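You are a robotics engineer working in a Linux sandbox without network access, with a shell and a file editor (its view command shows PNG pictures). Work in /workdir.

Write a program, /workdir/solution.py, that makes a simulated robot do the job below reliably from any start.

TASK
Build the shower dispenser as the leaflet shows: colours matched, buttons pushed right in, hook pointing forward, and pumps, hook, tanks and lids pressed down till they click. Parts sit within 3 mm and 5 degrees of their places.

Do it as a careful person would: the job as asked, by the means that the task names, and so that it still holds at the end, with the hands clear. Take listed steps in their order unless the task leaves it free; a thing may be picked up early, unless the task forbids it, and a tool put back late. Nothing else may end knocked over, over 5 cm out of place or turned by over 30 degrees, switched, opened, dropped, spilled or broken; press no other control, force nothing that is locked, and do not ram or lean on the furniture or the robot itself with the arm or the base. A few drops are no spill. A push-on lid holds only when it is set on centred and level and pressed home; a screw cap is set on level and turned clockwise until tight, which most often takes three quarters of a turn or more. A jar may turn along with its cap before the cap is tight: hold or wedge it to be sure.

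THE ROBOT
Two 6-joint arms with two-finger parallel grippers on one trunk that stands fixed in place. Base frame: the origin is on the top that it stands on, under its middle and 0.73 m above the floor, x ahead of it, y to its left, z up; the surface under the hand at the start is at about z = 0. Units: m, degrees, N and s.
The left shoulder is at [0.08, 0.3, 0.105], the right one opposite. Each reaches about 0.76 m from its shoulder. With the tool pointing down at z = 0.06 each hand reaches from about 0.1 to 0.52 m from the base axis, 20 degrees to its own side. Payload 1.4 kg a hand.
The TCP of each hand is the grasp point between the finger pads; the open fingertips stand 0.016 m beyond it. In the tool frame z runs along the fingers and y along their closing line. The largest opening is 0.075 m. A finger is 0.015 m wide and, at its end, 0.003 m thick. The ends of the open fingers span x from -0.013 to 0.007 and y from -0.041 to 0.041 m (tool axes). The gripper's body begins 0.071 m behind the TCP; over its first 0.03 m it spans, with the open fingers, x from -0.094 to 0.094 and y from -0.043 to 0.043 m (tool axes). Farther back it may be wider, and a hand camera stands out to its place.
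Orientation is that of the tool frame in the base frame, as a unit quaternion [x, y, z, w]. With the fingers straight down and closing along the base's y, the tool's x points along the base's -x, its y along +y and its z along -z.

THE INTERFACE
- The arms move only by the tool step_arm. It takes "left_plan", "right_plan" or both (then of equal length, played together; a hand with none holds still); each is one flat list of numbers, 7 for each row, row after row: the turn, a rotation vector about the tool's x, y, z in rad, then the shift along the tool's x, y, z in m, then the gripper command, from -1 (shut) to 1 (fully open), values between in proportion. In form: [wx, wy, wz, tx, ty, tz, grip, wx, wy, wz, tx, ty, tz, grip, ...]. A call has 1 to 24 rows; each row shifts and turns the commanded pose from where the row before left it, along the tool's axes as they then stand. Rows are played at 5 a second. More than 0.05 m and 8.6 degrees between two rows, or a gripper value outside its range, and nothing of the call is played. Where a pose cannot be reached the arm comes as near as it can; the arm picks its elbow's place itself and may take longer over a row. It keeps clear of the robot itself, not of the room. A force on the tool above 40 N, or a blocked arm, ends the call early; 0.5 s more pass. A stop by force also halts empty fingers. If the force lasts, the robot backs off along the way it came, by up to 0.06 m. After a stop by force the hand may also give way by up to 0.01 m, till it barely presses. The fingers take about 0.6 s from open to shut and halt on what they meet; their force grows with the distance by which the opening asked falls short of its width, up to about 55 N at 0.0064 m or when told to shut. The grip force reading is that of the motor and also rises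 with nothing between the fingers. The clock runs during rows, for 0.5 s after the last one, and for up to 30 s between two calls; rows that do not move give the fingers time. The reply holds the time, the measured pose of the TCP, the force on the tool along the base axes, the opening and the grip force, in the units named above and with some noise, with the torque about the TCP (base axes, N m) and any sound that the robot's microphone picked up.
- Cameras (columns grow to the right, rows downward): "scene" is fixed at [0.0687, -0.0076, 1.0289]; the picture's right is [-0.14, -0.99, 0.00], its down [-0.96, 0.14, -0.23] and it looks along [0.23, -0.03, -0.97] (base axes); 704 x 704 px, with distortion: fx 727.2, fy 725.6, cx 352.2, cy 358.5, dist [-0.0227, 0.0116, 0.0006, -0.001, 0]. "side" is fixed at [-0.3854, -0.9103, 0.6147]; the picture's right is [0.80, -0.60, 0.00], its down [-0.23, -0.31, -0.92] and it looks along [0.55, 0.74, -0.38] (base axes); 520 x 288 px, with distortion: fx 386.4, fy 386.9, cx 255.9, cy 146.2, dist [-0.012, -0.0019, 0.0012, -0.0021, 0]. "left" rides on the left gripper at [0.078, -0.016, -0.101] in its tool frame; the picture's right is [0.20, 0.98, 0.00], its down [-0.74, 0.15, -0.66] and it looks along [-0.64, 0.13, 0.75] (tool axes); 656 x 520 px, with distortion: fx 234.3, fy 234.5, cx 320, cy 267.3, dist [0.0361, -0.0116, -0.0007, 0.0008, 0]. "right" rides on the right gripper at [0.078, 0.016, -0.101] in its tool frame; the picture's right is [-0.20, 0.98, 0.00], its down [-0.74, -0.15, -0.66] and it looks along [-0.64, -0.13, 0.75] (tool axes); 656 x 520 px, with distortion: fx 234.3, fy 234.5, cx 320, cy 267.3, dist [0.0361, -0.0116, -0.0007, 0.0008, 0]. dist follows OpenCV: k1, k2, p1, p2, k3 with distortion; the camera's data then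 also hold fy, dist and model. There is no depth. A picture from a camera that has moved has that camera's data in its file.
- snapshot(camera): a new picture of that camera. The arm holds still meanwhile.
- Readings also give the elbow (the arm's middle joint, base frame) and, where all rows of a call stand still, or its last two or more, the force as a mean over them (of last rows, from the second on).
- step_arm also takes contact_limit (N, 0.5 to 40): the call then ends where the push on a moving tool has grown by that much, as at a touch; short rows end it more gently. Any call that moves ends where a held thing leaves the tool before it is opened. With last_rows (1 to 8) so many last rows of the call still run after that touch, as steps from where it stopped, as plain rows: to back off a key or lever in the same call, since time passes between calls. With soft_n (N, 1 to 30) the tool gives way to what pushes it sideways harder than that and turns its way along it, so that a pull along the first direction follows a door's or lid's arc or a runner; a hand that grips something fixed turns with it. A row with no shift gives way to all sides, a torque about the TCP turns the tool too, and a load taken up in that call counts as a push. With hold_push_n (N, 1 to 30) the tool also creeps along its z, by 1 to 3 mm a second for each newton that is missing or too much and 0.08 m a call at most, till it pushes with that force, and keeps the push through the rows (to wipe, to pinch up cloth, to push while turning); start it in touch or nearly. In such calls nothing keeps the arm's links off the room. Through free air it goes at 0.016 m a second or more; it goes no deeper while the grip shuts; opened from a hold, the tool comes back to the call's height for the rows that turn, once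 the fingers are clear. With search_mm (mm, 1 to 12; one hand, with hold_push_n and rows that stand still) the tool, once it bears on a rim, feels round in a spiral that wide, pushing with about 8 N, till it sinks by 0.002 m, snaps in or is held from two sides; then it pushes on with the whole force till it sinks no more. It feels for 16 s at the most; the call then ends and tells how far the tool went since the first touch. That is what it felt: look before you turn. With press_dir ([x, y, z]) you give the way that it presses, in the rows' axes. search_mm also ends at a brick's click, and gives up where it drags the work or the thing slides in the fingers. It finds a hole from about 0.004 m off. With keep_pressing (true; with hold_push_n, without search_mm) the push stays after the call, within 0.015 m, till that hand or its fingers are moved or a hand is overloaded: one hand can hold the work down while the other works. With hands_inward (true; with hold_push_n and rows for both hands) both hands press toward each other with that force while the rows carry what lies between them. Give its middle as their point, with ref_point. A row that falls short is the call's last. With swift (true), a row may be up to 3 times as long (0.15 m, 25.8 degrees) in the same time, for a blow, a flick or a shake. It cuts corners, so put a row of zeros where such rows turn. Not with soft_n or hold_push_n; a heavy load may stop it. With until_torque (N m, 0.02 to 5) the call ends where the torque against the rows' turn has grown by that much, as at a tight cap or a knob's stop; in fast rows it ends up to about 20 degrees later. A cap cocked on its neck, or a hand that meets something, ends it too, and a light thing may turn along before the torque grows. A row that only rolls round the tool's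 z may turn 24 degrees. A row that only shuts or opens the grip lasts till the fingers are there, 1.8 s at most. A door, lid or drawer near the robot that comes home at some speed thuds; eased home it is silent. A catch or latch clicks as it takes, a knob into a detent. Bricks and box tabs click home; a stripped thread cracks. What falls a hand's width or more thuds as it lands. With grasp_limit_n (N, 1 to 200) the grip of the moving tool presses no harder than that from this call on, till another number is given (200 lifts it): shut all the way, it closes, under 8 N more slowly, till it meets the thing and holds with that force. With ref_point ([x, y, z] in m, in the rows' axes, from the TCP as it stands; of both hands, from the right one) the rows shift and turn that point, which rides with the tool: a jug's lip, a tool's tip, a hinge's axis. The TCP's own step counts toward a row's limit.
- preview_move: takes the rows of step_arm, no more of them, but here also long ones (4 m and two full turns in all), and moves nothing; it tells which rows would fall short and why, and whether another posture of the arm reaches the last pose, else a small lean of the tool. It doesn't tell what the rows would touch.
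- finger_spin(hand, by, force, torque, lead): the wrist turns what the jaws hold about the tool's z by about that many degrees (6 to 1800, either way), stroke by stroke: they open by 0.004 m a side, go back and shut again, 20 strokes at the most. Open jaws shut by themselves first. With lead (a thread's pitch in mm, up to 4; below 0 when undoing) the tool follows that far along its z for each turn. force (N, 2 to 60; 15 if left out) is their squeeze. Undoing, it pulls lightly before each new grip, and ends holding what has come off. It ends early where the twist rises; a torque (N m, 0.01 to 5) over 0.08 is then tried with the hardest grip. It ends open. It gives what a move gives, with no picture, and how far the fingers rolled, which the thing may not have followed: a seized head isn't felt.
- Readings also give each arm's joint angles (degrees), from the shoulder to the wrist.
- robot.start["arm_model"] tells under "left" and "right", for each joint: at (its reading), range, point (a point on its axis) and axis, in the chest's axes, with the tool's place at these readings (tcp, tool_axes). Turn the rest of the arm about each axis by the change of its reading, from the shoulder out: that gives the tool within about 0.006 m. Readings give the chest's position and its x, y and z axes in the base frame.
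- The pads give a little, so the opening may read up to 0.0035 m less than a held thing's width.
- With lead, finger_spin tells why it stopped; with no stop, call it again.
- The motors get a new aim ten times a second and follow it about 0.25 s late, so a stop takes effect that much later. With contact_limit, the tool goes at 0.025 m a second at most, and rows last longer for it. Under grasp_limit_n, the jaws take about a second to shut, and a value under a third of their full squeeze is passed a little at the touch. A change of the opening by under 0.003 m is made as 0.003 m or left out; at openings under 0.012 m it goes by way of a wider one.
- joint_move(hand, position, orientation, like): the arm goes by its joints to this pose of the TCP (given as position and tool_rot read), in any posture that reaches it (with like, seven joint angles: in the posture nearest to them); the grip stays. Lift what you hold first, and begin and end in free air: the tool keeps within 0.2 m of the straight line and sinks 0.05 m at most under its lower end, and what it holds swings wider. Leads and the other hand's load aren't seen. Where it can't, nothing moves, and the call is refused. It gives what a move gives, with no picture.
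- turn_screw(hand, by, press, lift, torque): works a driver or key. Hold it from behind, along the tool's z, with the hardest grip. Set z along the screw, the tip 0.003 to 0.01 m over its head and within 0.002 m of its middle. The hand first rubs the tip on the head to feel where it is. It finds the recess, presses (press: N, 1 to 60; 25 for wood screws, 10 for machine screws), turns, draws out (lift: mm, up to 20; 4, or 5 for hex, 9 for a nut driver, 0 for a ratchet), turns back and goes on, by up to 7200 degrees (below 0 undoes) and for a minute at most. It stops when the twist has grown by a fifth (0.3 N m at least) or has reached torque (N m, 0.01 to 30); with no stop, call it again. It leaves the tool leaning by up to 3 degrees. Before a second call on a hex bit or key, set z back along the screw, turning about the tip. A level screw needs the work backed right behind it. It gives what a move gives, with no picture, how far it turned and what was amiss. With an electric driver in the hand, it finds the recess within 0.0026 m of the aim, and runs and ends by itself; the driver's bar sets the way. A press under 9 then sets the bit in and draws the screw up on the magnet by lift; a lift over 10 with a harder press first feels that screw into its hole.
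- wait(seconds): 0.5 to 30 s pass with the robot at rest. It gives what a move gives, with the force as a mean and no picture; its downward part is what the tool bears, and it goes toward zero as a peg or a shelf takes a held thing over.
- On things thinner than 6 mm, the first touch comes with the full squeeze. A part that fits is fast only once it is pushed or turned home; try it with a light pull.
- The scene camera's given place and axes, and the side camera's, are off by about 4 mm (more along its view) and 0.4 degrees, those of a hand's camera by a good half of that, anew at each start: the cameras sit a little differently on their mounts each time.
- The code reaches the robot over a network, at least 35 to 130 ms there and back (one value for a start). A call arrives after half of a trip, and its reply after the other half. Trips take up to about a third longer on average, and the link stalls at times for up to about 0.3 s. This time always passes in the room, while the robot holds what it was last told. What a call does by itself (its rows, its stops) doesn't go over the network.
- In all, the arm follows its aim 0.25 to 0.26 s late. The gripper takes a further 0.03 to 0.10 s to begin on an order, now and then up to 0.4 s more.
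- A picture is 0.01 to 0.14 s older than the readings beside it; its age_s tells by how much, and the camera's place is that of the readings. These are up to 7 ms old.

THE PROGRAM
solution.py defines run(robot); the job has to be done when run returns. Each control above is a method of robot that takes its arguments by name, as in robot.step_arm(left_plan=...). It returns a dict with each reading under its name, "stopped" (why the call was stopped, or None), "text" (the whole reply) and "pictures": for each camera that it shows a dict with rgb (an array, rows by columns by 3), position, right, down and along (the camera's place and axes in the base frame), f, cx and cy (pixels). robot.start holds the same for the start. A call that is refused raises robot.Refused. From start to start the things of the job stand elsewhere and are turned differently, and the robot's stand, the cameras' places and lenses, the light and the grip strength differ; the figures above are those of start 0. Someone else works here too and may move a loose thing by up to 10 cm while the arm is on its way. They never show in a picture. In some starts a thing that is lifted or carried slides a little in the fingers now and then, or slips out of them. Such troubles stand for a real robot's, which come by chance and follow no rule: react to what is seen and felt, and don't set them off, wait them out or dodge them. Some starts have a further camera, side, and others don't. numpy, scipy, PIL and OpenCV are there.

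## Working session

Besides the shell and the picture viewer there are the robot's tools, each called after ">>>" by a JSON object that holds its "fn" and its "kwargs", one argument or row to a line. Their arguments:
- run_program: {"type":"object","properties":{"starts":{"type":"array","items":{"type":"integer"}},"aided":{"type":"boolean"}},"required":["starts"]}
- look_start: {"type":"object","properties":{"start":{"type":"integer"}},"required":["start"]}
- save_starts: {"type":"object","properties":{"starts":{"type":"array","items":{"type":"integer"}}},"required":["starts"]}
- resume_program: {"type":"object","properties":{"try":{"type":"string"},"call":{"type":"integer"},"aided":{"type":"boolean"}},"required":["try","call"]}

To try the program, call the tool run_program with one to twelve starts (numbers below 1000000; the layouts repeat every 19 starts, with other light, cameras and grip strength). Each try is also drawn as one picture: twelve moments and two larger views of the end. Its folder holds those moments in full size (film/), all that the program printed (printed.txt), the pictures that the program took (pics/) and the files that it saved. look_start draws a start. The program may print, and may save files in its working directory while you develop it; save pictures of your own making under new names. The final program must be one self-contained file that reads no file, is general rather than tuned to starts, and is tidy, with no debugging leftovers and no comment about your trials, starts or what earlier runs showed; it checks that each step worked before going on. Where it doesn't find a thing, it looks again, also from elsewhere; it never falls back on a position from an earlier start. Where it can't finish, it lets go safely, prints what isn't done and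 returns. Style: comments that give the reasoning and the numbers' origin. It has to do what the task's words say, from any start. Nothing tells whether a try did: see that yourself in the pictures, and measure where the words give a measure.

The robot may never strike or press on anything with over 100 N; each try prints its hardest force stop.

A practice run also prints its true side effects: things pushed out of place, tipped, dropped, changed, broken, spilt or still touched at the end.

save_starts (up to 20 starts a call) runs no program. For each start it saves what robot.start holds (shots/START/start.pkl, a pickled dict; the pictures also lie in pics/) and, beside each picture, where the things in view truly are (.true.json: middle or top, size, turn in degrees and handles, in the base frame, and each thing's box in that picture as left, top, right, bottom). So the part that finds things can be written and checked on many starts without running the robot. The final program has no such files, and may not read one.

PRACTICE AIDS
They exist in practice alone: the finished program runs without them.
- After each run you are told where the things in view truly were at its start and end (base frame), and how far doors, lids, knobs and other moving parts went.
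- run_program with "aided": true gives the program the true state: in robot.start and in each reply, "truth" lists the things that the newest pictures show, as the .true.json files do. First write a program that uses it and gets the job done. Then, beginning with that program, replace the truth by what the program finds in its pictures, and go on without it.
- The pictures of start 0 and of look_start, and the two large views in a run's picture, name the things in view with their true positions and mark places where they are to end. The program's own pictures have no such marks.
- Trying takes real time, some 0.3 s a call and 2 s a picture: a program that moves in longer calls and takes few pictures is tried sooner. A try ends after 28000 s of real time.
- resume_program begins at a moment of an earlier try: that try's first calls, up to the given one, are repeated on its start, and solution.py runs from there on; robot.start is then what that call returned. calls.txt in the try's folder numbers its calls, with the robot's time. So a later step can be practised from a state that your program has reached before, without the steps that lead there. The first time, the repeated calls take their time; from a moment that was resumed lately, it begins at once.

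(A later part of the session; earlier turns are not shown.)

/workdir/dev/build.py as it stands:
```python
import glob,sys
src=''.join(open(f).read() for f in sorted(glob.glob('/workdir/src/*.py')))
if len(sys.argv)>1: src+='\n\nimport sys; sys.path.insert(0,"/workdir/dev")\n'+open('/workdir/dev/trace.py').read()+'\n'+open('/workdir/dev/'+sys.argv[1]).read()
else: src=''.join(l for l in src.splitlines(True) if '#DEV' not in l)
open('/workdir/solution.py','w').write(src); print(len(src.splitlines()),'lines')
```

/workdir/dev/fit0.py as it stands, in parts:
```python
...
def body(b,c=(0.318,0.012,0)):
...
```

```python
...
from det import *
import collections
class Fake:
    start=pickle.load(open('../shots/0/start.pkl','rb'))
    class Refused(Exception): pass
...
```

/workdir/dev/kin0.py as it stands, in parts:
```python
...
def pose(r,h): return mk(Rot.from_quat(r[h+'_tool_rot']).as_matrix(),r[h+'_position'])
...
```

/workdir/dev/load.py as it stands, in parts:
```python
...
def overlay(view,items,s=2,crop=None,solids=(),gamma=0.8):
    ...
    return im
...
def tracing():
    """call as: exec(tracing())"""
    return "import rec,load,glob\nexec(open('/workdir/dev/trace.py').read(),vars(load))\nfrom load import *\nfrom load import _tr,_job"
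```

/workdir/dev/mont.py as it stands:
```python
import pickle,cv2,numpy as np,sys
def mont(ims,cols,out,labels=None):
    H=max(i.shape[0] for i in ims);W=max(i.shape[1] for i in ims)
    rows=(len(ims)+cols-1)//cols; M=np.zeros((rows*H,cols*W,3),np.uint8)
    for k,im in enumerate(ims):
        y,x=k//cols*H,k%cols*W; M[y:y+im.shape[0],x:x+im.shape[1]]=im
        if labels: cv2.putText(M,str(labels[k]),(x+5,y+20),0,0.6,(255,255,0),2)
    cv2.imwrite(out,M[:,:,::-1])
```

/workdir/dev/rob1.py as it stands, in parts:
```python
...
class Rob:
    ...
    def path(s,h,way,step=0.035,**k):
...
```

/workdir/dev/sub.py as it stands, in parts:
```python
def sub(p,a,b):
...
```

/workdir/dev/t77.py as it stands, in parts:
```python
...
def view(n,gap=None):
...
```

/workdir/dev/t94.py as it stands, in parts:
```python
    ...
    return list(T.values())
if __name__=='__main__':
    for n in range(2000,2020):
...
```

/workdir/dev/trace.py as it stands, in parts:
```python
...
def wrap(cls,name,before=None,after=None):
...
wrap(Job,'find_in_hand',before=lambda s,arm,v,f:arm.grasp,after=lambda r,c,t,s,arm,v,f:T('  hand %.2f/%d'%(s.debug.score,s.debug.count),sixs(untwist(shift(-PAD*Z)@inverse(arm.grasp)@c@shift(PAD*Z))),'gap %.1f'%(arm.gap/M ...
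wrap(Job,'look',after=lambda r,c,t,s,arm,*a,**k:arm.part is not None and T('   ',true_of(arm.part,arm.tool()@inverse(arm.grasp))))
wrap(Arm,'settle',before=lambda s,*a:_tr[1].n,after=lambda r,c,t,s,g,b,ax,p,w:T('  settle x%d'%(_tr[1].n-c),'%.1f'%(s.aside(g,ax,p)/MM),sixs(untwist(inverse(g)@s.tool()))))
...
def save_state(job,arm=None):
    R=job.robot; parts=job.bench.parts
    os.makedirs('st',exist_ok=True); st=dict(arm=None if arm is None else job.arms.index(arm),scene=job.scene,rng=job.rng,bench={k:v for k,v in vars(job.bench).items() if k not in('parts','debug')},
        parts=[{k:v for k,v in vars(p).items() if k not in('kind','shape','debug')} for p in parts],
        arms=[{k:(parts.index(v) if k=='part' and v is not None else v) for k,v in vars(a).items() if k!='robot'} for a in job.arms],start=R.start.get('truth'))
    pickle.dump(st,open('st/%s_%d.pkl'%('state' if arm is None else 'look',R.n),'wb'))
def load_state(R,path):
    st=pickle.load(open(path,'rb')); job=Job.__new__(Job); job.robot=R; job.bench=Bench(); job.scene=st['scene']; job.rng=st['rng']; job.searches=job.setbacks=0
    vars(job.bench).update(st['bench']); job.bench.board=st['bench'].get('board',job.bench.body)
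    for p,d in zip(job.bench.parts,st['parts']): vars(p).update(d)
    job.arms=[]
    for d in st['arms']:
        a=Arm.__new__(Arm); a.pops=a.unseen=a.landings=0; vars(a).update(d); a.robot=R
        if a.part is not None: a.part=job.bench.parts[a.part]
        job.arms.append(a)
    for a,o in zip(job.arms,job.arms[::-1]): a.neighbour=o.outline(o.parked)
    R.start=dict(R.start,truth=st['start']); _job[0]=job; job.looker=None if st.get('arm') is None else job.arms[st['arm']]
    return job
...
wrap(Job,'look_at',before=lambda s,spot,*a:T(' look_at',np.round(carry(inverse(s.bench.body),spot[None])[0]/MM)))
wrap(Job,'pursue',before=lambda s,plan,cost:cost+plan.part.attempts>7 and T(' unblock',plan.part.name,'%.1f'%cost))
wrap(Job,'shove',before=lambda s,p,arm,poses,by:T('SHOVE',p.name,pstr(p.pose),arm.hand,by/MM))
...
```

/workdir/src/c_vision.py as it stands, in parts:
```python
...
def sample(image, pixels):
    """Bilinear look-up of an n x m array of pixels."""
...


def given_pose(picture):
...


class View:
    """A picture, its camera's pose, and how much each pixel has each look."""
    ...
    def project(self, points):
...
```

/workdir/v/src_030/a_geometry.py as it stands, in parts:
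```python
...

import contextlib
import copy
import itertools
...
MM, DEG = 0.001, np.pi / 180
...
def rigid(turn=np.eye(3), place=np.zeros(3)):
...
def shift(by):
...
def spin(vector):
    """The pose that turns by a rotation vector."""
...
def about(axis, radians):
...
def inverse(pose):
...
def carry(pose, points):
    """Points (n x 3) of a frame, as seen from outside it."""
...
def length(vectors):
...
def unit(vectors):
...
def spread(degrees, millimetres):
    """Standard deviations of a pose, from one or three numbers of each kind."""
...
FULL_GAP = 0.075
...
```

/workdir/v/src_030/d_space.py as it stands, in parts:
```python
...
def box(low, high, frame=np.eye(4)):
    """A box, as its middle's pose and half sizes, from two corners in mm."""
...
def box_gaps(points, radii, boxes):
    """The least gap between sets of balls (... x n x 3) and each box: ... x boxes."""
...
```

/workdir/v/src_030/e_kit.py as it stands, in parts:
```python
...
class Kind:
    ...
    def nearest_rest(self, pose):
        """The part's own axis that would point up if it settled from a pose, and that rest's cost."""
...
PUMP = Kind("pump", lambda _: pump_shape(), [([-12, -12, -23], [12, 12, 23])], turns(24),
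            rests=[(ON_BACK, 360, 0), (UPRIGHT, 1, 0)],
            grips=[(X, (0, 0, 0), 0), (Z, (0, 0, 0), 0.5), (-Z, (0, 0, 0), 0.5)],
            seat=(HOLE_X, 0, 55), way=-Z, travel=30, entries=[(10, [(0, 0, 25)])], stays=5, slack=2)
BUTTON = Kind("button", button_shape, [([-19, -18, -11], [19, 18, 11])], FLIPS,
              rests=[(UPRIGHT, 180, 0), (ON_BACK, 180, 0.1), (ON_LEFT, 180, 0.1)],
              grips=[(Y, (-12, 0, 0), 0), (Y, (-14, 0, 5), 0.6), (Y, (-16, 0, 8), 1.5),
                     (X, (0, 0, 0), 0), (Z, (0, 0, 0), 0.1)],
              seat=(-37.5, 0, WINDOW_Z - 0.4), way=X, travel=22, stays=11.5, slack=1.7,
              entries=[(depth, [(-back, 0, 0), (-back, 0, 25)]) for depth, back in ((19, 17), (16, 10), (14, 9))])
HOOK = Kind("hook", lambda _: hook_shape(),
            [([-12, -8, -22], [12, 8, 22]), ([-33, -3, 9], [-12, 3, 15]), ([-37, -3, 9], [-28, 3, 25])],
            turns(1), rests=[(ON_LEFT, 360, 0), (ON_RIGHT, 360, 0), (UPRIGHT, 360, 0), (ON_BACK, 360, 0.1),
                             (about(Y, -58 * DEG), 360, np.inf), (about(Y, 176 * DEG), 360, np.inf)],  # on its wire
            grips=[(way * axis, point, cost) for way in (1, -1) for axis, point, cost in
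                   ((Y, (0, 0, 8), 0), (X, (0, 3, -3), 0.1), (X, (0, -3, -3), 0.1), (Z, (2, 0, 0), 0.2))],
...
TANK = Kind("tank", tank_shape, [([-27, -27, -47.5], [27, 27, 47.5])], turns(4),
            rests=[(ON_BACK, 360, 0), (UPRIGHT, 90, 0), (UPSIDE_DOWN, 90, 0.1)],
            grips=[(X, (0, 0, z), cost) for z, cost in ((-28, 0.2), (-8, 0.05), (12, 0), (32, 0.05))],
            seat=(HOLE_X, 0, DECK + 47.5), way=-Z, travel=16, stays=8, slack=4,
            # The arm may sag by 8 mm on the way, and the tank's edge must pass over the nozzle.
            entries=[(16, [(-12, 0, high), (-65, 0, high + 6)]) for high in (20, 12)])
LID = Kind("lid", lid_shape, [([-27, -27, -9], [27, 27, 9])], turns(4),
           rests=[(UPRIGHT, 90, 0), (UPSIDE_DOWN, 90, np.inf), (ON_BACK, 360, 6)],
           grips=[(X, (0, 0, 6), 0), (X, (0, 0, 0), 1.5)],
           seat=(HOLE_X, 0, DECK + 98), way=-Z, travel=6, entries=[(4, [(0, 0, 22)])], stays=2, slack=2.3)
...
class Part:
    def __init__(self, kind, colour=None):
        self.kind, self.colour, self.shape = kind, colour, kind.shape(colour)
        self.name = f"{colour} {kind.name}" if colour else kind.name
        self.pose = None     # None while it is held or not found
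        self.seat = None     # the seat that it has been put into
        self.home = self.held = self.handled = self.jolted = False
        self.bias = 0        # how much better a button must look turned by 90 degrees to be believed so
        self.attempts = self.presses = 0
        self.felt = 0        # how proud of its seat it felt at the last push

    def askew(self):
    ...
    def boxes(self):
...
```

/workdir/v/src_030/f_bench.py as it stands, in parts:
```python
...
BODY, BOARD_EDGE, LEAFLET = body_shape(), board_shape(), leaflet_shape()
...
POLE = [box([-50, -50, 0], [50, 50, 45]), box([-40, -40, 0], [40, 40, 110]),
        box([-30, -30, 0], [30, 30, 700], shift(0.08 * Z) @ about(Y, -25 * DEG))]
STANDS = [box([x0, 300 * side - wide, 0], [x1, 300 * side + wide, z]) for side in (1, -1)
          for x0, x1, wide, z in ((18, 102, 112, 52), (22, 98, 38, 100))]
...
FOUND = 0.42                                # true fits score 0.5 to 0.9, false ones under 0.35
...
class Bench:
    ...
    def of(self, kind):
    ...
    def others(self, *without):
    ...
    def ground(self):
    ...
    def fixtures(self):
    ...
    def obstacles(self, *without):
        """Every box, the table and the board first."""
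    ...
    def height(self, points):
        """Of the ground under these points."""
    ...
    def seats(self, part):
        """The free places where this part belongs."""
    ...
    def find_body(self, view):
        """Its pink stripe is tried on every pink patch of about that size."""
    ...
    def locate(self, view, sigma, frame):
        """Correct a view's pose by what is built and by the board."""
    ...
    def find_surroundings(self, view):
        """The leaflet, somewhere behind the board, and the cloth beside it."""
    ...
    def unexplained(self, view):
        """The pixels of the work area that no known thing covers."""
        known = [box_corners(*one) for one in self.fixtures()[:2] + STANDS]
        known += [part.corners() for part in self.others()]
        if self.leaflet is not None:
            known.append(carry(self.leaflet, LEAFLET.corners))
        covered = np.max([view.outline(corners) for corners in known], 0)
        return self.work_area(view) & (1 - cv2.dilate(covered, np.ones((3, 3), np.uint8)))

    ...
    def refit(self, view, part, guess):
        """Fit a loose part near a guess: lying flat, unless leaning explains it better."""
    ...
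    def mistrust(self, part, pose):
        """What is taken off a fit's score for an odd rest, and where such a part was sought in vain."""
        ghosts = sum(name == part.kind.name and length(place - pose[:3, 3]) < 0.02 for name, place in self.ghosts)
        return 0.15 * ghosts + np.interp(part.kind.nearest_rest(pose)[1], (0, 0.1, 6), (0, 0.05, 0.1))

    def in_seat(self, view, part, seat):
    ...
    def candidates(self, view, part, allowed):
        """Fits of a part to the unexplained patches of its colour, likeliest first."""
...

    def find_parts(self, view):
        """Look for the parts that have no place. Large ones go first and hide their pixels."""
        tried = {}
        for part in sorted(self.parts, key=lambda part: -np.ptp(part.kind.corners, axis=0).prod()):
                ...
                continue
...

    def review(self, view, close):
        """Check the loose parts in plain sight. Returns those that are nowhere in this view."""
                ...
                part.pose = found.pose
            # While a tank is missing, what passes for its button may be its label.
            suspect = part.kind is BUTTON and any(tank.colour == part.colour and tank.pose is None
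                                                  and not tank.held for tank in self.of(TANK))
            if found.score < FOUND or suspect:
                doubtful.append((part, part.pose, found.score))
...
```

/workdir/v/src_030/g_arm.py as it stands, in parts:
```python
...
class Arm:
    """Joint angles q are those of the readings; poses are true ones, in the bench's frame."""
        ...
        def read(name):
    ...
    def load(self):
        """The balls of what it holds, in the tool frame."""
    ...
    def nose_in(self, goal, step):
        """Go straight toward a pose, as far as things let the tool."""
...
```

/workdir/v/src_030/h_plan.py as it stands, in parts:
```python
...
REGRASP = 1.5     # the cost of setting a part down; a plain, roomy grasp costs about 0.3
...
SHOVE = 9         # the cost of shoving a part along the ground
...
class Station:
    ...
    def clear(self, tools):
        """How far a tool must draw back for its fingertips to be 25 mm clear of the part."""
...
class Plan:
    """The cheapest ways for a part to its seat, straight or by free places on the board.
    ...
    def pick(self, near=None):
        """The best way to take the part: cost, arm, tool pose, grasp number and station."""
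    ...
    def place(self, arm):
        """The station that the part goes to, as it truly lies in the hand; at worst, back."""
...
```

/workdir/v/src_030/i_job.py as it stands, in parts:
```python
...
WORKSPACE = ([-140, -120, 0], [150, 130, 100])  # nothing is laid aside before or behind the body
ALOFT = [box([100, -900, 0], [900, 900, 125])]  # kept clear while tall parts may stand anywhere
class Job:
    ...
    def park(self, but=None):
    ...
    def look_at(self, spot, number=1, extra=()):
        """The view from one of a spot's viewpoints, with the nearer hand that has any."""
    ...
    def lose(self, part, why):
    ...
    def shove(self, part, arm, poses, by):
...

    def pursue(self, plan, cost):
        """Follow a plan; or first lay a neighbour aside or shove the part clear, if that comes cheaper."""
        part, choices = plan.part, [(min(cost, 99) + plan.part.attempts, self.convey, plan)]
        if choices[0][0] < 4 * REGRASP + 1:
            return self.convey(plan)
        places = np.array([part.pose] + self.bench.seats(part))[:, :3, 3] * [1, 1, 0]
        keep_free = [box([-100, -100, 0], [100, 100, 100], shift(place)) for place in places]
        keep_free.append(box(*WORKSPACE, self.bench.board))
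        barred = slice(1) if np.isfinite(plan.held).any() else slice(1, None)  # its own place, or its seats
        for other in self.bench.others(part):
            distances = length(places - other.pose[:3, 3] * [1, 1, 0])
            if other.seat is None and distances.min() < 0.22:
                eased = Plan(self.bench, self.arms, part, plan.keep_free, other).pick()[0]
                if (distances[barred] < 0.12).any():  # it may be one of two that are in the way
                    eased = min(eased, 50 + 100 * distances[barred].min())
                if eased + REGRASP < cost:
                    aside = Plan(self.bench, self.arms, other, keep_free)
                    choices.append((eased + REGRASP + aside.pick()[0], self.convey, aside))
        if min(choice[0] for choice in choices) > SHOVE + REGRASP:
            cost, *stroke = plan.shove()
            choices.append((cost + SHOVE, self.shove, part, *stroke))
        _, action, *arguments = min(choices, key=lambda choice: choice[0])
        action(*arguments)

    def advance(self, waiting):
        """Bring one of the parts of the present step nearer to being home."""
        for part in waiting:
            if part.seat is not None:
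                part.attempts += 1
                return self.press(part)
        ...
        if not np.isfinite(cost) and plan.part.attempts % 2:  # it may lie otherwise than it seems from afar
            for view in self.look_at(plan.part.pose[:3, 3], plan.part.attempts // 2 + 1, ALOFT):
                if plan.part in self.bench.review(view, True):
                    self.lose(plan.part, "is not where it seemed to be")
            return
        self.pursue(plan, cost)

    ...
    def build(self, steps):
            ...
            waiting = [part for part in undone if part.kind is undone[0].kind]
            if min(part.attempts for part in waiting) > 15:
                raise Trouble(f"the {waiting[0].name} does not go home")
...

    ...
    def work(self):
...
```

```bash
cd /workdir/dev; sed -n 135,245p ../src/g_arm.py; head -c 1500 pm.py; grep -l "class .*(Job)" *.py
```

```text
    def give_up(self, why):
        """Aim where the arm stands. Rows are relative, so only joint_move can make sure of that."""
        if "left the tool" not in why:
            self.shunned = np.vstack([self.shunned, self.wanted])
        self.aim, self.wanted, self.sag = self.q.copy(), self.q.copy(), np.zeros(6)
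        pose = forward(self.stand, self.q)
        with contextlib.suppress(self.robot.Refused):
            self.take(self.robot.joint_move(hand=self.hand, position=pose[:3, 3].tolist(),
                                            orientation=Rotation.from_matrix(pose[:3, :3]).as_quat().tolist()))
        raise Trouble(f"the {self.hand} arm {why}")

    def follow(self, path):
        """Lead each joint by its play, the way it is going, so that it keeps to the path."""
        aims = []
        for q in list(path) + [path[-1]]:
            self.way = np.clip(self.way + (q - self.wanted) / (0.15 * DEG), -1, 1)
            self.wanted = q
            aims.append(q + self.sag + self.way * (self.play + BACKLASH))
        self.send(aims)

    def shortfall(self):
        """Of each joint after a move through free air, from which its play is learnt."""
        miss = self.wanted + BACKLASH * self.way - self.q
        far, turn = apart(*forward(self.stand, [self.q, self.q + miss + self.sag]))
        if far > 18 * MM or turn > 4 * DEG:
            self.give_up("is held up")
        self.play = np.clip(self.play + 0.12 * miss * self.way, PLAY / 2, PLAY * 2.5)
        return miss

    def travel(self, waypoints):
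        """Straight in the joints, halting at each corner, as the arm lags by a row or more."""
        path, self.sag = [], np.zeros(6)
        for a, b in zip([self.wanted, *waypoints], waypoints):
            poses = forward(self.stand, np.linspace(a, b, 11))
            far, turn = apart(poses[:-1], poses[1:])
            count = int(10 * max(far.max() / 0.03, turn.max() / (6.5 * DEG))) + 3
            share = np.linspace(0, 1, count + 1)[1:, None]
            path += list(a + (b - a) * (share + share ** 2 * (3 - 2 * share)) / 2) + [b]
        self.follow(path)
        self.shortfall()

    def aimed(self):
        return forward(self.base, self.wanted + self.offset)

    def line(self, start, goal, step):
        """Joint angles along a straight move of the tool."""
        six = untwist(inverse(start) @ goal)
        count = int(max(length(six[3:]) / step, length(six[:3]) / (3 * DEG))) + 1
        path = self.solve(start @ twist(np.linspace(0, 1, count + 1)[:, None] * six))
        if limit_gap(path).min() < -1.5 * DEG:
            raise Trouble(f"the {self.hand} arm cannot reach along a straight move")
        return path

    def nose_in(self, goal, step):
        """Go straight toward a pose, as far as things let the tool."""
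        self.follow(self.line(self.aimed(), goal, step)[1:])

    def glide(self, goal, step=8 * MM):
        """Go straight to a pose through free air, where friction leaves the tool 1 cm short at most."""
        self.nose_in(goal, step)
        if apart(self.tool(), goal)[0] > 15 * MM:
            self.give_up("is held up")

    def aside(self, goal, axis, point):
        """By how much a point of the tool is beside its place, seen along an axis."""
        return across((carry(self.tool(), point[None]) - carry(goal, point[None]))[0], axis)

    def settle(self, goal, back, axis, point, within):
        """Come to a pose from `back` of it, again and again until a point is well in line.

        A joint at rest sticks and then jumps, so small corrections fail. A run-up that
        takes every joint the same way each time ends within some 0.7 mm, and can be aimed.
        """
        for tries in range(8):
            path = self.line(shift(back) @ goal, goal, 5 * MM)
            last = path[-1] - path[-2]
            way = np.where(abs(last) > 0.1 * DEG, np.sign(last), np.where(self.way < 0, -1, 1))
            lazy = abs(path[-1] - path[0]) < 0.7 * DEG
            start = np.where(lazy, path[-1] - 0.7 * DEG * way, path[0])
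            lead_in = self.line(self.aimed(), shift(back) @ goal, 8 * MM)
            self.follow([*lead_in[1:-1], start, start, *np.where(lazy, path[-1], path)])
            self.sag += self.shortfall() / (1.5 + tries / 2)
            if self.aside(goal, axis, point) < within * (1 + tries / 8):
                break

    def bear(self, goal, way, point, force):
        """Push with a point of the tool, from as far as it has got on its line to a goal.

        A command set deeper would bend the soft wrist and push sideways. Leading each
        joint by its share of the load keeps the tool straight and the force true.
        Returns how far beyond the goal the tool has got.
        """
        def beyond():
            return (self.tool()[:3, 3] - goal[:3, 3]) @ way

        self.wanted = self.line(self.aimed(), shift(way * (beyond() + MM)) @ goal, 1)[-1]
        lead = leads(self.wanted + self.offset, point, force)
        aim = self.wanted + self.sag + lead * min(1, MOST_LEAD / abs(lead).max())
        self.send([*np.linspace(self.aim, aim, 4)[1:], aim, aim])
        return beyond()

    def ease(self):
        """Take the push off where the tool stands."""
        self.wanted, self.sag = self.q.copy(), np.zeros(6)
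        self.send(np.linspace(self.aim, self.wanted, 4)[1:])

    def set_fingers(self, gap):
        """With a limit, even one above their full force, the fingers shut gently."""
        self.opening = np.clip(gap, 0, FULL_GAP)
        self.send([self.aim] * (5 if gap else 8), grasp_limit_n=SQUEEZE)
"""pm.py RUN scale cols n1 n2 ...: montage of a run's own pictures"""
import sys,glob,cv2
from mont import mont
d='../runs/'+sys.argv[1]+'/pics/'; s=float(sys.argv[2]); ns=sys.argv[4:]
ims=[cv2.imread(glob.glob(d+'%03d_*.png'%int(n))[0])[:520,:656,::-1] for n in ns]
mont([cv2.resize(i,None,fx=s,fy=s,interpolation=cv2.INTER_AREA) for i in ims],int(sys.argv[3]),'../v/a.png',ns)
ghost.py
```

```bash
cd /workdir/dev; grep -n "^import\|^from" ../src/a_geometry.py; python3 - <<'E'
from sub import sub
sub('f_bench.py','''        """What is taken off a fit's score for an odd rest, and where such a part was sought in vain."""
        ghosts = sum(name == part.kind.name and length(place - pose[:3, 3]) < 0.02 for name, place in self.ghosts)
        return 0.15 * ghosts + np.interp(part.kind.nearest_rest(pose)[1], (0, 0.1, 6), (0, 0.05, 0.1))
''','''        """What is taken off a fit's score for an odd rest, for a place far from the board,
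        where other things show, and for one where such a part was sought in vain."""
        odd = np.interp(part.kind.nearest_rest(pose)[1], (0, 0.1, 6), (0, 0.05, 0.1))
        far = np.interp(box_gaps(pose[None, :3, 3] * [1, 1, 0], 0, self.ground())[1], (0.1, 0.3), (0, 0.3))
        ghosts = sum(name == part.kind.name and length(place - pose[:3, 3]) < 0.02 for name, place in self.ghosts)
        return odd + far + 0.15 * ghosts
''')
s=open('../src/f_bench.py').read()
a=s.index('    def find_parts(self, view):'); b=s.index('    def review(self')
s=s[:a]+'''    def find(self, view, part, tried):
        """The best fit of a part to pixels that nothing explains, if it is good enough."""
        allowed = self.unexplained(view)
        if part.name not in tried:
            tried[part.name] = self.candidates(view, part, allowed)
        fits = [one for one in tried[part.name] if one.count > 12
                and sample(allowed, view.project(one.pose[None, None, :3, 3])).all()]
        fits = [self.refit(view, part, one.pose) for one in fits[:3] if one.merit >= 0.7 * fits[0].merit]
        for one in fits:
            one.score -= self.mistrust(part, one.pose)
        part.debug = [round(one.score, 2) for one in fits]  #DEV
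        return [one for one in sorted(fits, key=lambda one: one.merit)[-1:] if one.score > FOUND and one.merit > 8]

    def find_parts(self, view):
        """Look for the parts that have no place. Large ones go first and hide their pixels.
        The hook's shape fits a pump fairly well, so among those four the best fit goes first."""
        tried, grey = {}, self.of(PUMP) + self.of(HOOK)
        for rivals in [[part] for kind in (TANK, LID, BUTTON) for part in self.of(kind)] + [grey] * len(grey):
            sought = {part.name: part for part in rivals[::-1] if part.pose is None and not part.held}
            finds = [(one, part) for part in sought.values() for one in self.find(view, part, tried)]
            if finds:
                best, part = max(finds, key=lambda find: find[0].merit)
                part.pose = best.pose

'''+s[b:]
open('../src/f_bench.py','w').write(s)
sub('f_bench.py','''            # While a tank is missing, what passes for its button may be its label.
            suspect = part.kind is BUTTON and any(tank.colour == part.colour and tank.pose is None
                                                  and not tank.held for tank in self.of(TANK))
''','''            # What passes for a button may be a missing tank's label, and the hook a missing pump.
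            suspect = any(other.colour == part.colour and other.pose is None and not other.held
                          for other in self.of({BUTTON: TANK, HOOK: PUMP}.get(part.kind)))
''')
sub('e_kit.py','''        self.attempts = self.presses = 0
''','''        self.attempts = self.presses = 0
        self.tried = collections.Counter()  # how often each way to get at it has been chosen
''')
sub('a_geometry.py','import contextlib\n','import collections\nimport contextlib\n')
s=open('../src/i_job.py').read()
a=s.index('    def pursue(self, plan, cost):'); b=s.index('    def advance(self')
s=s[:a]+'''    def pursue(self, plan, cost):
        """Follow a plan; or first lay a neighbour aside or shove the part clear, if that comes cheaper."""
        def offer(way, price, *action):
            """A way that has been tried and has not done it comes dearer each time."""
            choices.append((price + REGRASP * part.tried[way], way, *action))

        part, choices = plan.part, []
        offer("take", min(cost, 99), self.convey, plan)
        places = np.array([part.pose] + self.bench.seats(part))[:, :3, 3] * [1, 1, 0]
        keep_free = [box([-100, -100, 0], [100, 100, 100], shift(place)) for place in places]
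        keep_free.append(box(*WORKSPACE, self.bench.board))
        barred = slice(1) if np.isfinite(plan.held).any() else slice(1, None)  # its own place, or its seats
        for other in self.bench.others(part) if choices[0][0] > 4 * REGRASP else ():
            distances = length(places - other.pose[:3, 3] * [1, 1, 0])
            if other.seat is None and distances.min() < 0.22:
                eased = Plan(self.bench, self.arms, part, plan.keep_free, other).pick()[0]
                if (distances[barred] < 0.12).any():  # it may be one of two that are in the way
                    eased = min(eased, 50 + 100 * distances[barred].min())
                if eased + REGRASP < cost:
                    aside = Plan(self.bench, self.arms, other, keep_free + other.boxes())
                    offer(other, eased + REGRASP + aside.pick()[0], self.convey, aside)
        if min(choice[0] for choice in choices) > SHOVE + REGRASP:
            cost, *stroke = plan.shove()
            offer("shove", cost + SHOVE, self.shove, part, *stroke)
        _, way, action, *arguments = min(choices, key=lambda choice: choice[0])
        part.tried[way] += 1
        action(*arguments)

'''+s[b:]
open('../src/i_job.py','w').write(s)
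sub('i_job.py','''            for view in self.look_at(plan.part.pose[:3, 3], plan.part.attempts // 2 + 1, ALOFT):
                if plan.part in self.bench.review(view, True):
                    self.lose(plan.part, "is not where it seemed to be")
            return
''','''            views = self.look_at(plan.part.pose[:3, 3], plan.part.attempts // 2 + 1, ALOFT)
            if all(plan.part in self.bench.review(view, True) for view in views):
                self.lose(plan.part, "is not seen where it seemed to be")
            return
''')
sub('i_job.py','for part in waiting) > 15:','for part in waiting) > 24:')
E
sed -n 1,103p ../src/d_space.py | grep -n "def box_gaps" -A16
```

```text
19:import contextlib
20:import copy
21:import itertools
22:from dataclasses import dataclass
24:import cv2
25:import numpy as np
26:from scipy.sparse.csgraph import dijkstra
27:from scipy.spatial import ConvexHull
28:from scipy.spatial.transform import Rotation
43:def box_gaps(points, radii, boxes):
44-    """The least gap between sets of balls (... x n x 3) and each box: ... x boxes."""
45-    flat = np.ascontiguousarray(points.reshape(-1, 3).T, np.float32)
46-    back = inverse(np.array([pose for pose, _ in boxes])).astype(np.float32)
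47-    gaps = []
48-    for frame, (_, half) in zip(back, boxes):
49-        out = abs(frame[:3, :3] @ flat + frame[:3, 3:]) - half[:, None].astype(np.float32)
50-        gap = np.sqrt((np.maximum(out, 0) ** 2).sum(0)) + np.minimum(out.max(0), 0)
51-        gaps.append((gap.reshape(points.shape[:-1]) - radii).min(-1))
52-    return np.stack(gaps, -1)
53-
54-
55-def arm_balls(base, q, gap, load=NO_LOAD):
56-    """Middles and radii of the balls of a hand, its load, its wrist and its forearm."""
57-    _, fore, wrist, tool = links(base, q)
58-    groups = [(tool, hand_points(gap)), (tool, load[:, :3]), (wrist, WRIST_BALLS[:, :3]),
59-              (fore, FORE_BALLS[:, :3])]
```

```bash
cd /workdir/dev; cat > ghost2.py <<'E'
"""abstract run of the decision logic on made-up layouts: python3 ghost2.py FROM TO [v]"""
from load import *
import rec,load,traceback,copy
exec(open('trace.py').read().split("_loc=[]")[0]+'\n'+'def load_state'+open('trace.py').read().split('def load_state')[1].split("wrap(Job,'look'")[0].replace('_job[0]=job;',''),vars(load)); from load import *
from multiprocessing import Pool
class R0:
    start={}; Refused=KeyError
def bases():
    out={}
    for d in sorted(glob.glob('../runs/02[789]_start*')+glob.glob('../runs/030_start*')):
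        n=int(d.split('start')[1]); f=sorted(glob.glob(d+'/st/state_*.pkl'),key=lambda f:int(f.split('_')[-1][:-4]))[0]
        j=load_state(R0(),f)
        if n not in(1133,1135) and all(p.pose is not None for p in j.bench.parts): out[n%19]=f
    return [out[k] for k in sorted(out)]
B=bases()
def layout(seed):
    rng=np.random.default_rng(seed); job=load_state(R0(),B[seed%len(B)]); b=job.bench
    if seed<len(B): return job
    pool=[load_state(R0(),f).bench for f in B]; order=sorted(b.parts,key=lambda p:-p.kind.half.prod())
    for p in b.parts: p.pose=None
    for p in order:
        for t in range(3000):
            o=pool[rng.integers(len(pool))]; c=[q for q in o.parts if q.name==p.name]; q=c[rng.integers(len(c))]
            P=b.board@inverse(o.board)@q.pose; up=p.kind.nearest_rest(P)[0]
            P=rigid(P[:3,:3]); w=P[:3,:3]@up; P=about(Z,rng.uniform(0,6.3))@spin(unit(np.cross(w,Z)+1e-12)*np.arccos(min(w[2],1)))@P
            xy=(b.board@inverse(o.board)@q.pose)[:3,3]*[1,1,0]+rng.normal(size=3)*[0.02,0.02,0]
            P=shift(xy)@P; C=carry(P,p.shape.corners); h=b.height(xy)[0]
            if b.height(carry(P,0.8*p.shape.corners)).max()>h: continue
            P=shift((h-C[:,2].min())*Z)@P; balls=p.kind.balls
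            if box_gaps(carry(P,balls[:,:3]),balls[:,3],b.obstacles()[2:]).min()>-1.5*MM: p.pose=P; break
    return job
LOG=[]
def note(*a): LOG.append(' '.join(str(x) for x in a))
def put(s,q): s.q=s.aim=s.wanted=np.array(q,float); s.way=np.zeros(6)
Arm.follow=lambda s,path:put(s,path[-1]); Arm.travel=lambda s,w:put(s,w[-1]); Arm.ease=lambda s:None
Arm.settle=lambda s,g,back,*a:(s.nose_in(shift(back)@g,8*MM),s.nose_in(g,5*MM))
def bear(s,g,w,p,F): s.clicks+=length(F)>15; return 0
Arm.bear=bear
J=[None]
def fingers(s,gap):
    s.opening=s.gap=np.clip(gap,0,FULL_GAP)
    if gap==0:
        f=sys._getframe(1).f_locals; s.gap=(f['width'] if 'width' in f else f['push'].width)-0.7*MM
Arm.set_fingers=fingers
Job.look=lambda s,arm,doubtful=False:None; Job.survey=lambda s:s.park(); Bench.review=lambda s,v,c:[]
Job.begin=lambda s:None; Job.inspect=lambda s:None
def measure(s,p,v): return (p.seat[:3,3]-p.pose[:3,3])@p.seat[:3,:3]@p.kind.way*(not p.presses)
Job.measure=measure
def search(s,w):
    for p in w:
        if p.pose is None: p.pose=p.true
Job.search=search
wrap(Job,'lose',before=lambda s,p,why:setattr(p,'true',p.pose))
def ps(job,P): P=inverse(job.bench.board)@P; return '%s up%s'%(np.round(P[:3,3]/MM),np.round(P[2,:3],1))
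wrap(Job,'report',before=lambda s,t:note('TROUBLE',t,'' if isinstance(t,Trouble) else traceback.format_exc())); 
import builtins; load.print=lambda *a:None
wrap(Job,'pursue',before=lambda s,plan,c:note('pursue',plan.part.name,ps(s,plan.part.pose),'%.1f'%c))
wrap(Job,'shove',before=lambda s,p,a,poses,by:note('SHOVE',p.name,by/MM))
wrap(Job,'deliver',after=lambda r,c,t,s,plan,arm:note('  put',plan.part.name,arm.hand,'seat' if r.seat is not None else ('ASIDE ' if plan.keep_free is not None else 'stage ')+ps(s,r.pose)))
def one(seed):
    job=layout(seed); LOG.clear(); t=time.process_time(); job.rng=np.random.default_rng(seed)
    for p in job.bench.parts: p.tried=collections.Counter()
    for a in job.arms: put(a,a.parked)
    try: job.work(); end='ok'
    except Exception as e: end='FAIL %s'%e
    cnt=lambda k:sum(k in l for l in LOG)
    line='%d %s puts %d aside %d shove %d trouble %d max attempts %d cpu %.0f'%(seed,end,cnt('  put'),cnt('ASIDE'),cnt('SHOVE'),cnt('TROUBLE'),max(p.attempts for p in job.bench.parts),time.process_time()-t)
    os.makedirs('/tmp/gh',exist_ok=True); open('/tmp/gh/%d.txt'%seed,'w').write('\n'.join(LOG+[line])+'\n'); builtins.print(line,flush=True)
if __name__=='__main__':
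    seeds=[int(a) for a in sys.argv[2:]] if sys.argv[1]=='s' else range(int(sys.argv[1]),int(sys.argv[2]))
    builtins.print(len(B),'bases')
    with Pool(2) as P: P.map(one,seeds,1)
E
export OMP_NUM_THREADS=1 OPENBLAS_NUM_THREADS=1; time timeout 560 python3 ghost2.py s 6 100; cat /tmp/gh/6.txt | cut -c1-150
```

```text
19 bases
6 ok puts 20 aside 0 shove 0 trouble 0 max attempts 3 cpu 31
100 ok puts 23 aside 0 shove 0 trouble 0 max attempts 3 cpu 28
pursue pump [  18. -347.   24.] up[-1.  0. -0.] 3.6
  put pump right stage [-100. -100.   24.] up[-1.  0.  0.]
  put pump left seat
pursue pump [ 88. -87.  24.] up[-1.  0. -0.] 3.8
  put pump left stage [-100.    0.   24.] up[-1.  0.  0.]
  put pump left seat
pursue pump [  6. 181.  24.] up[-1.  0.  0.] 4.0
  put pump left stage [-100.    0.   24.] up[-1.  0.  0.]
  put pump right seat
pursue pink button [-105.  139.   23.] up[ 0. -0.  1.] 4.3
  put pink button left stage [-100.    0.   23.] up[0. 0. 1.]
  put pink button right seat
pursue blue button [-119. -329.   23.] up[ 0. -0.  1.] 5.5
  put blue button right stage [-100.   50.   23.] up[0. 0. 1.]
  put blue button left seat
pursue green button [-104.  246.   23.] up[0. 0. 1.] 8.8
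  put green button right stage [-100.  -40.   23.] up[0. 0. 1.]
  put green button left seat
pursue hook [ -71. -177.   34.] up[ 0. -0.  1.] 1.5
  put hook right seat
pursue pink tank [ 77. 301.  39.] up[-1.  0.  0.] 2.2
  put pink tank left seat
pursue blue tank [  54. -168.   39.] up[-1. -0. -0.] 2.0
  put blue tank left seat
pursue green tank [ 89. 148.  39.] up[-1.  0. -0.] 3.8
  put green tank right stage [ 100. -170.   59.] up[0. 0. 1.]
  put green tank right seat
pursue green lid [   4. -262.   21.] up[ 0. -0.  1.] 1.4
  put green lid right seat
pursue blue lid [-29. 342.  21.] up[-0.  0.  1.] 1.7
  put blue lid left seat
pursue pink lid [  92. -263.   21.] up[ 0. -0.  1.] 2.1
  put pink lid right seat
6 ok puts 20 aside 0 shove 0 trouble 0 max attempts 3 cpu 31
real	0m42.344s
user	1m12.819s
sys	0m0.414s
```

```bash
cd /workdir/dev; export OMP_NUM_THREADS=1 OPENBLAS_NUM_THREADS=1; python3 - <<'E'
s=open('trace.py').read()
s=s.replace("wrap(Job,'pursue',before=lambda s,plan,cost:cost+plan.part.attempts>7 and","wrap(Job,'pursue',before=lambda s,plan,cost:cost+REGRASP*plan.part.tried['take']>6 and")
s=s.replace("if k not in('kind','shape','debug')} for p in parts]","if k not in('kind','shape','debug','tried')} for p in parts]")
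open('trace.py','w').write(s)
E
time python3 scenes.py > /tmp/scenes.out 2>&1; cat /tmp/scenes.out | cut -c1-200
```

```text
Still running in the background as job /tmp/bash_jobs.1000/ec06dcce4927 (pid 14286).
```

```bash
cat /tmp/scenes.out | cut -c1-200
```

```text
016_start35 ['pump missing', 'pump missing', 'blue button missing']
018_start35 ['pump missing', 'pump missing', 'blue button missing']
018_start47 ['pump missing', 'pink tank missing']
019_start35 ['pump missing', 'pump missing', 'blue button missing']
019_start47 ['pump missing', 'pink tank missing']
020_start24 ['blue button missing']
020_start35 ['pump missing', 'pump missing', 'blue button missing']
022_start66 ['pink tank missing']
022_start68 ['pump missing']
022_start71 ['green button missing']
022_start75 ['pump off 330 ([np.float64(0.45), np.float64(0.44), np.float64(0.38)])']
023_start68 ['pump missing']
023_start75 ['pump missing']
023_start82 ['blue button missing']
024_start68 ['pump missing']
025_start100 ['blue button missing']
025_start95 ['pink tank missing']
027_start1012 ['blue button missing', 'green tank missing']
027_start1016 ['pump missing']
027_start1018 ['pump missing']
028_start1101 ['pump missing']
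028_start1107 ['blue button missing']
028_start1111 ['pink tank missing']
029_start1113 ['pump missing']
029_start1116 ['pink button off 9 ([np.float64(0.45), np.float64(0.44), np.float64(0.4)])', 'green button missing']
030_start1130 ['pump missing', 'pink tank missing']
030_start1132 ['pump missing']
030_start1133 ['hook missing']
030_start1135 ['pump off 210 ([np.float64(0.46), np.float64(0.46)])', 'green button missing']
118 scenes; score percentiles [0.46 0.56 0.7  0.79]
```

```bash
cd /workdir/dev; export OMP_NUM_THREADS=1 OPENBLAS_NUM_THREADS=1; cat > t95.py <<'E'
from load import *
S={e[0]:e for e in pickle.load(open('scenes.pkl','rb'))}; ims=[]
for name in sys.argv[1:]:
    _,p0,pic,T=S[name]; pic=dict(pic,rgb=cv2.imdecode(pic['rgb'],1)); b=Bench(); v=View(pic,given_pose(p0)); b.find_body(v)
    f=b.locate(v,spread(0.5,[5,5,8]),v.pose); v.pose=b.body@inverse(f.pose)@v.pose; b.find_surroundings(v); b.review(v,False)
    ims.append(overlay(v,[(BODY,b.body)]+[(p.shape,p.pose) for p in b.others()],1.3))
    print([(p.name,np.round(carry(inverse(b.body),p.pose[None,:3,3])[0]/MM),np.round(p.debug,2)) for p in b.others() if p.kind is PUMP])
mont(ims,2,'../v/a.png',sys.argv[1:])
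E
python3 t95.py 030_start1135 022_start75
```

```text
[('pump', array([-173.,  -25.,   12.]), array([0.91, 0.91, 0.91])), ('pump', array([140., -71.,  24.]), array([0.91, 0.91, 0.91])), ('pump', array([-55., 220.,  24.]), array([0.46, 0.46]))]
[('pump', array([167., 185.,  12.]), array([0.81, 0.81, 0.8 ])), ('pump', array([ 161., -233.,   16.]), array([0.72, 0.72])), ('pump', array([-236.,  -31.,   12.]), array([0.45, 0.44, 0.38]))]
```

View /workdir/v/a.png

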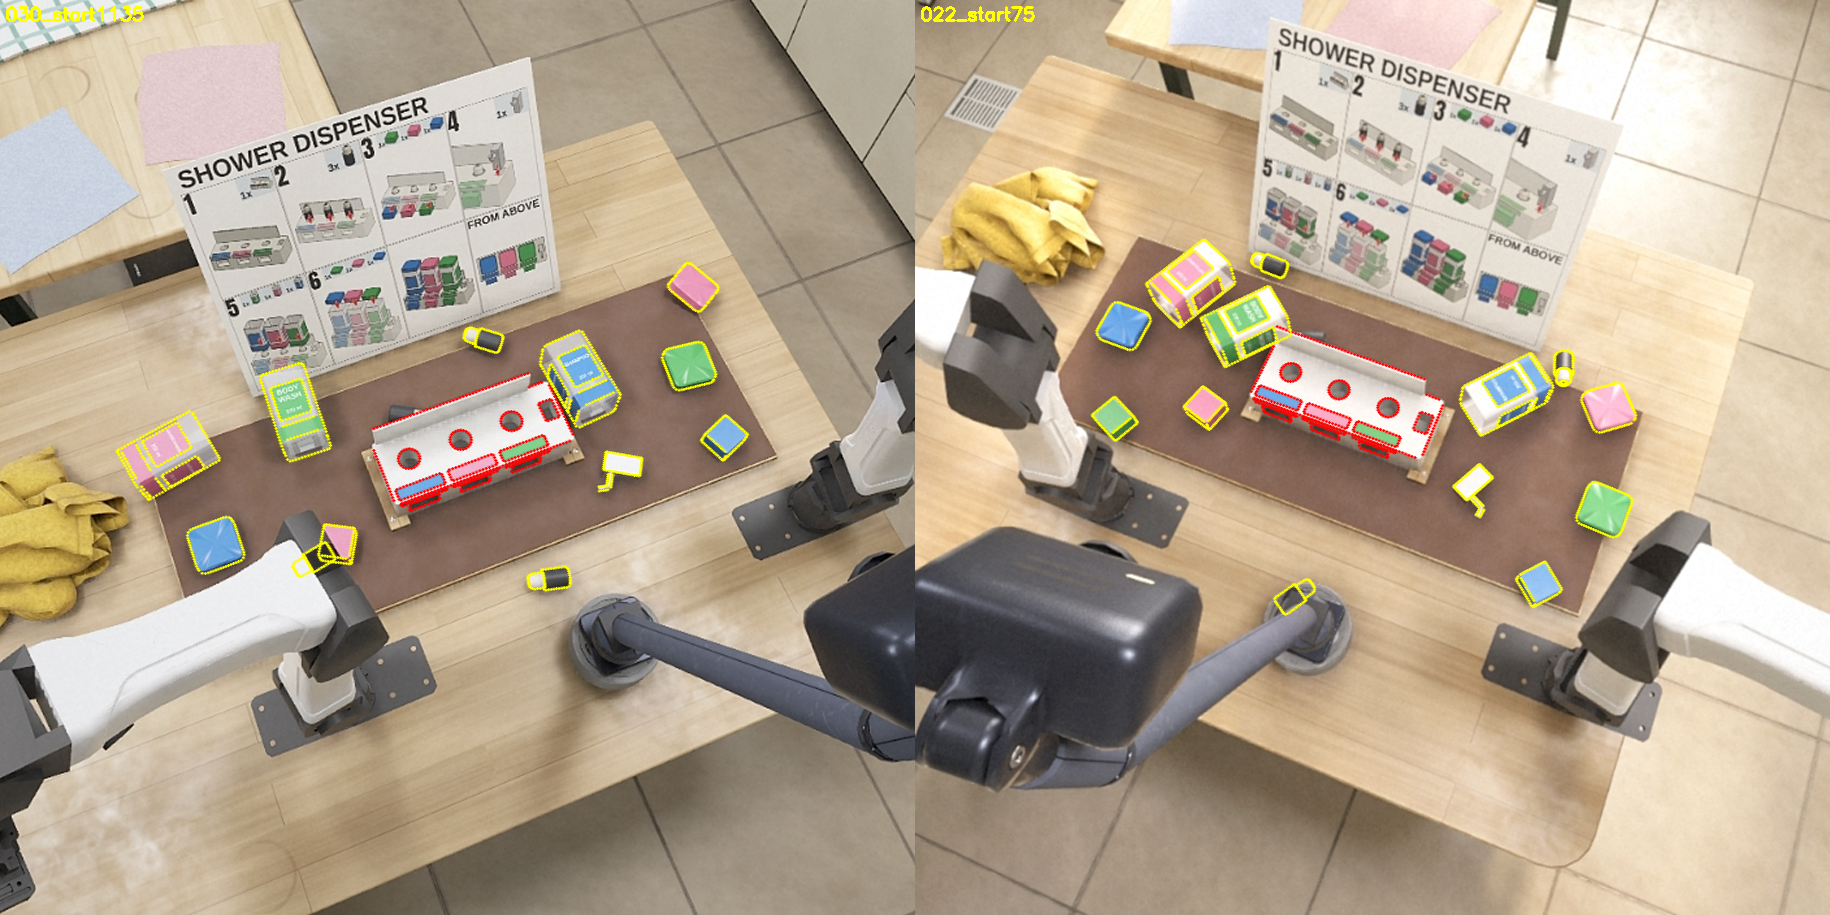

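```bash
cd /workdir/dev; export OMP_NUM_THREADS=1 OPENBLAS_NUM_THREADS=1; python3 - <<'E'
from sub import sub
sub('f_bench.py','for one in self.fixtures()[:2] + STANDS]','for one in self.fixtures()[:2] + POLE[:2] + STANDS]')
E
python3 build.py x5.py && rm -rf ../v/src_031 && cp -r ../src ../v/src_031; (nohup nice python3 ghost2.py 101 281 > /tmp/gh1.out 2>&1 &)
```

```text
2505 lines
```

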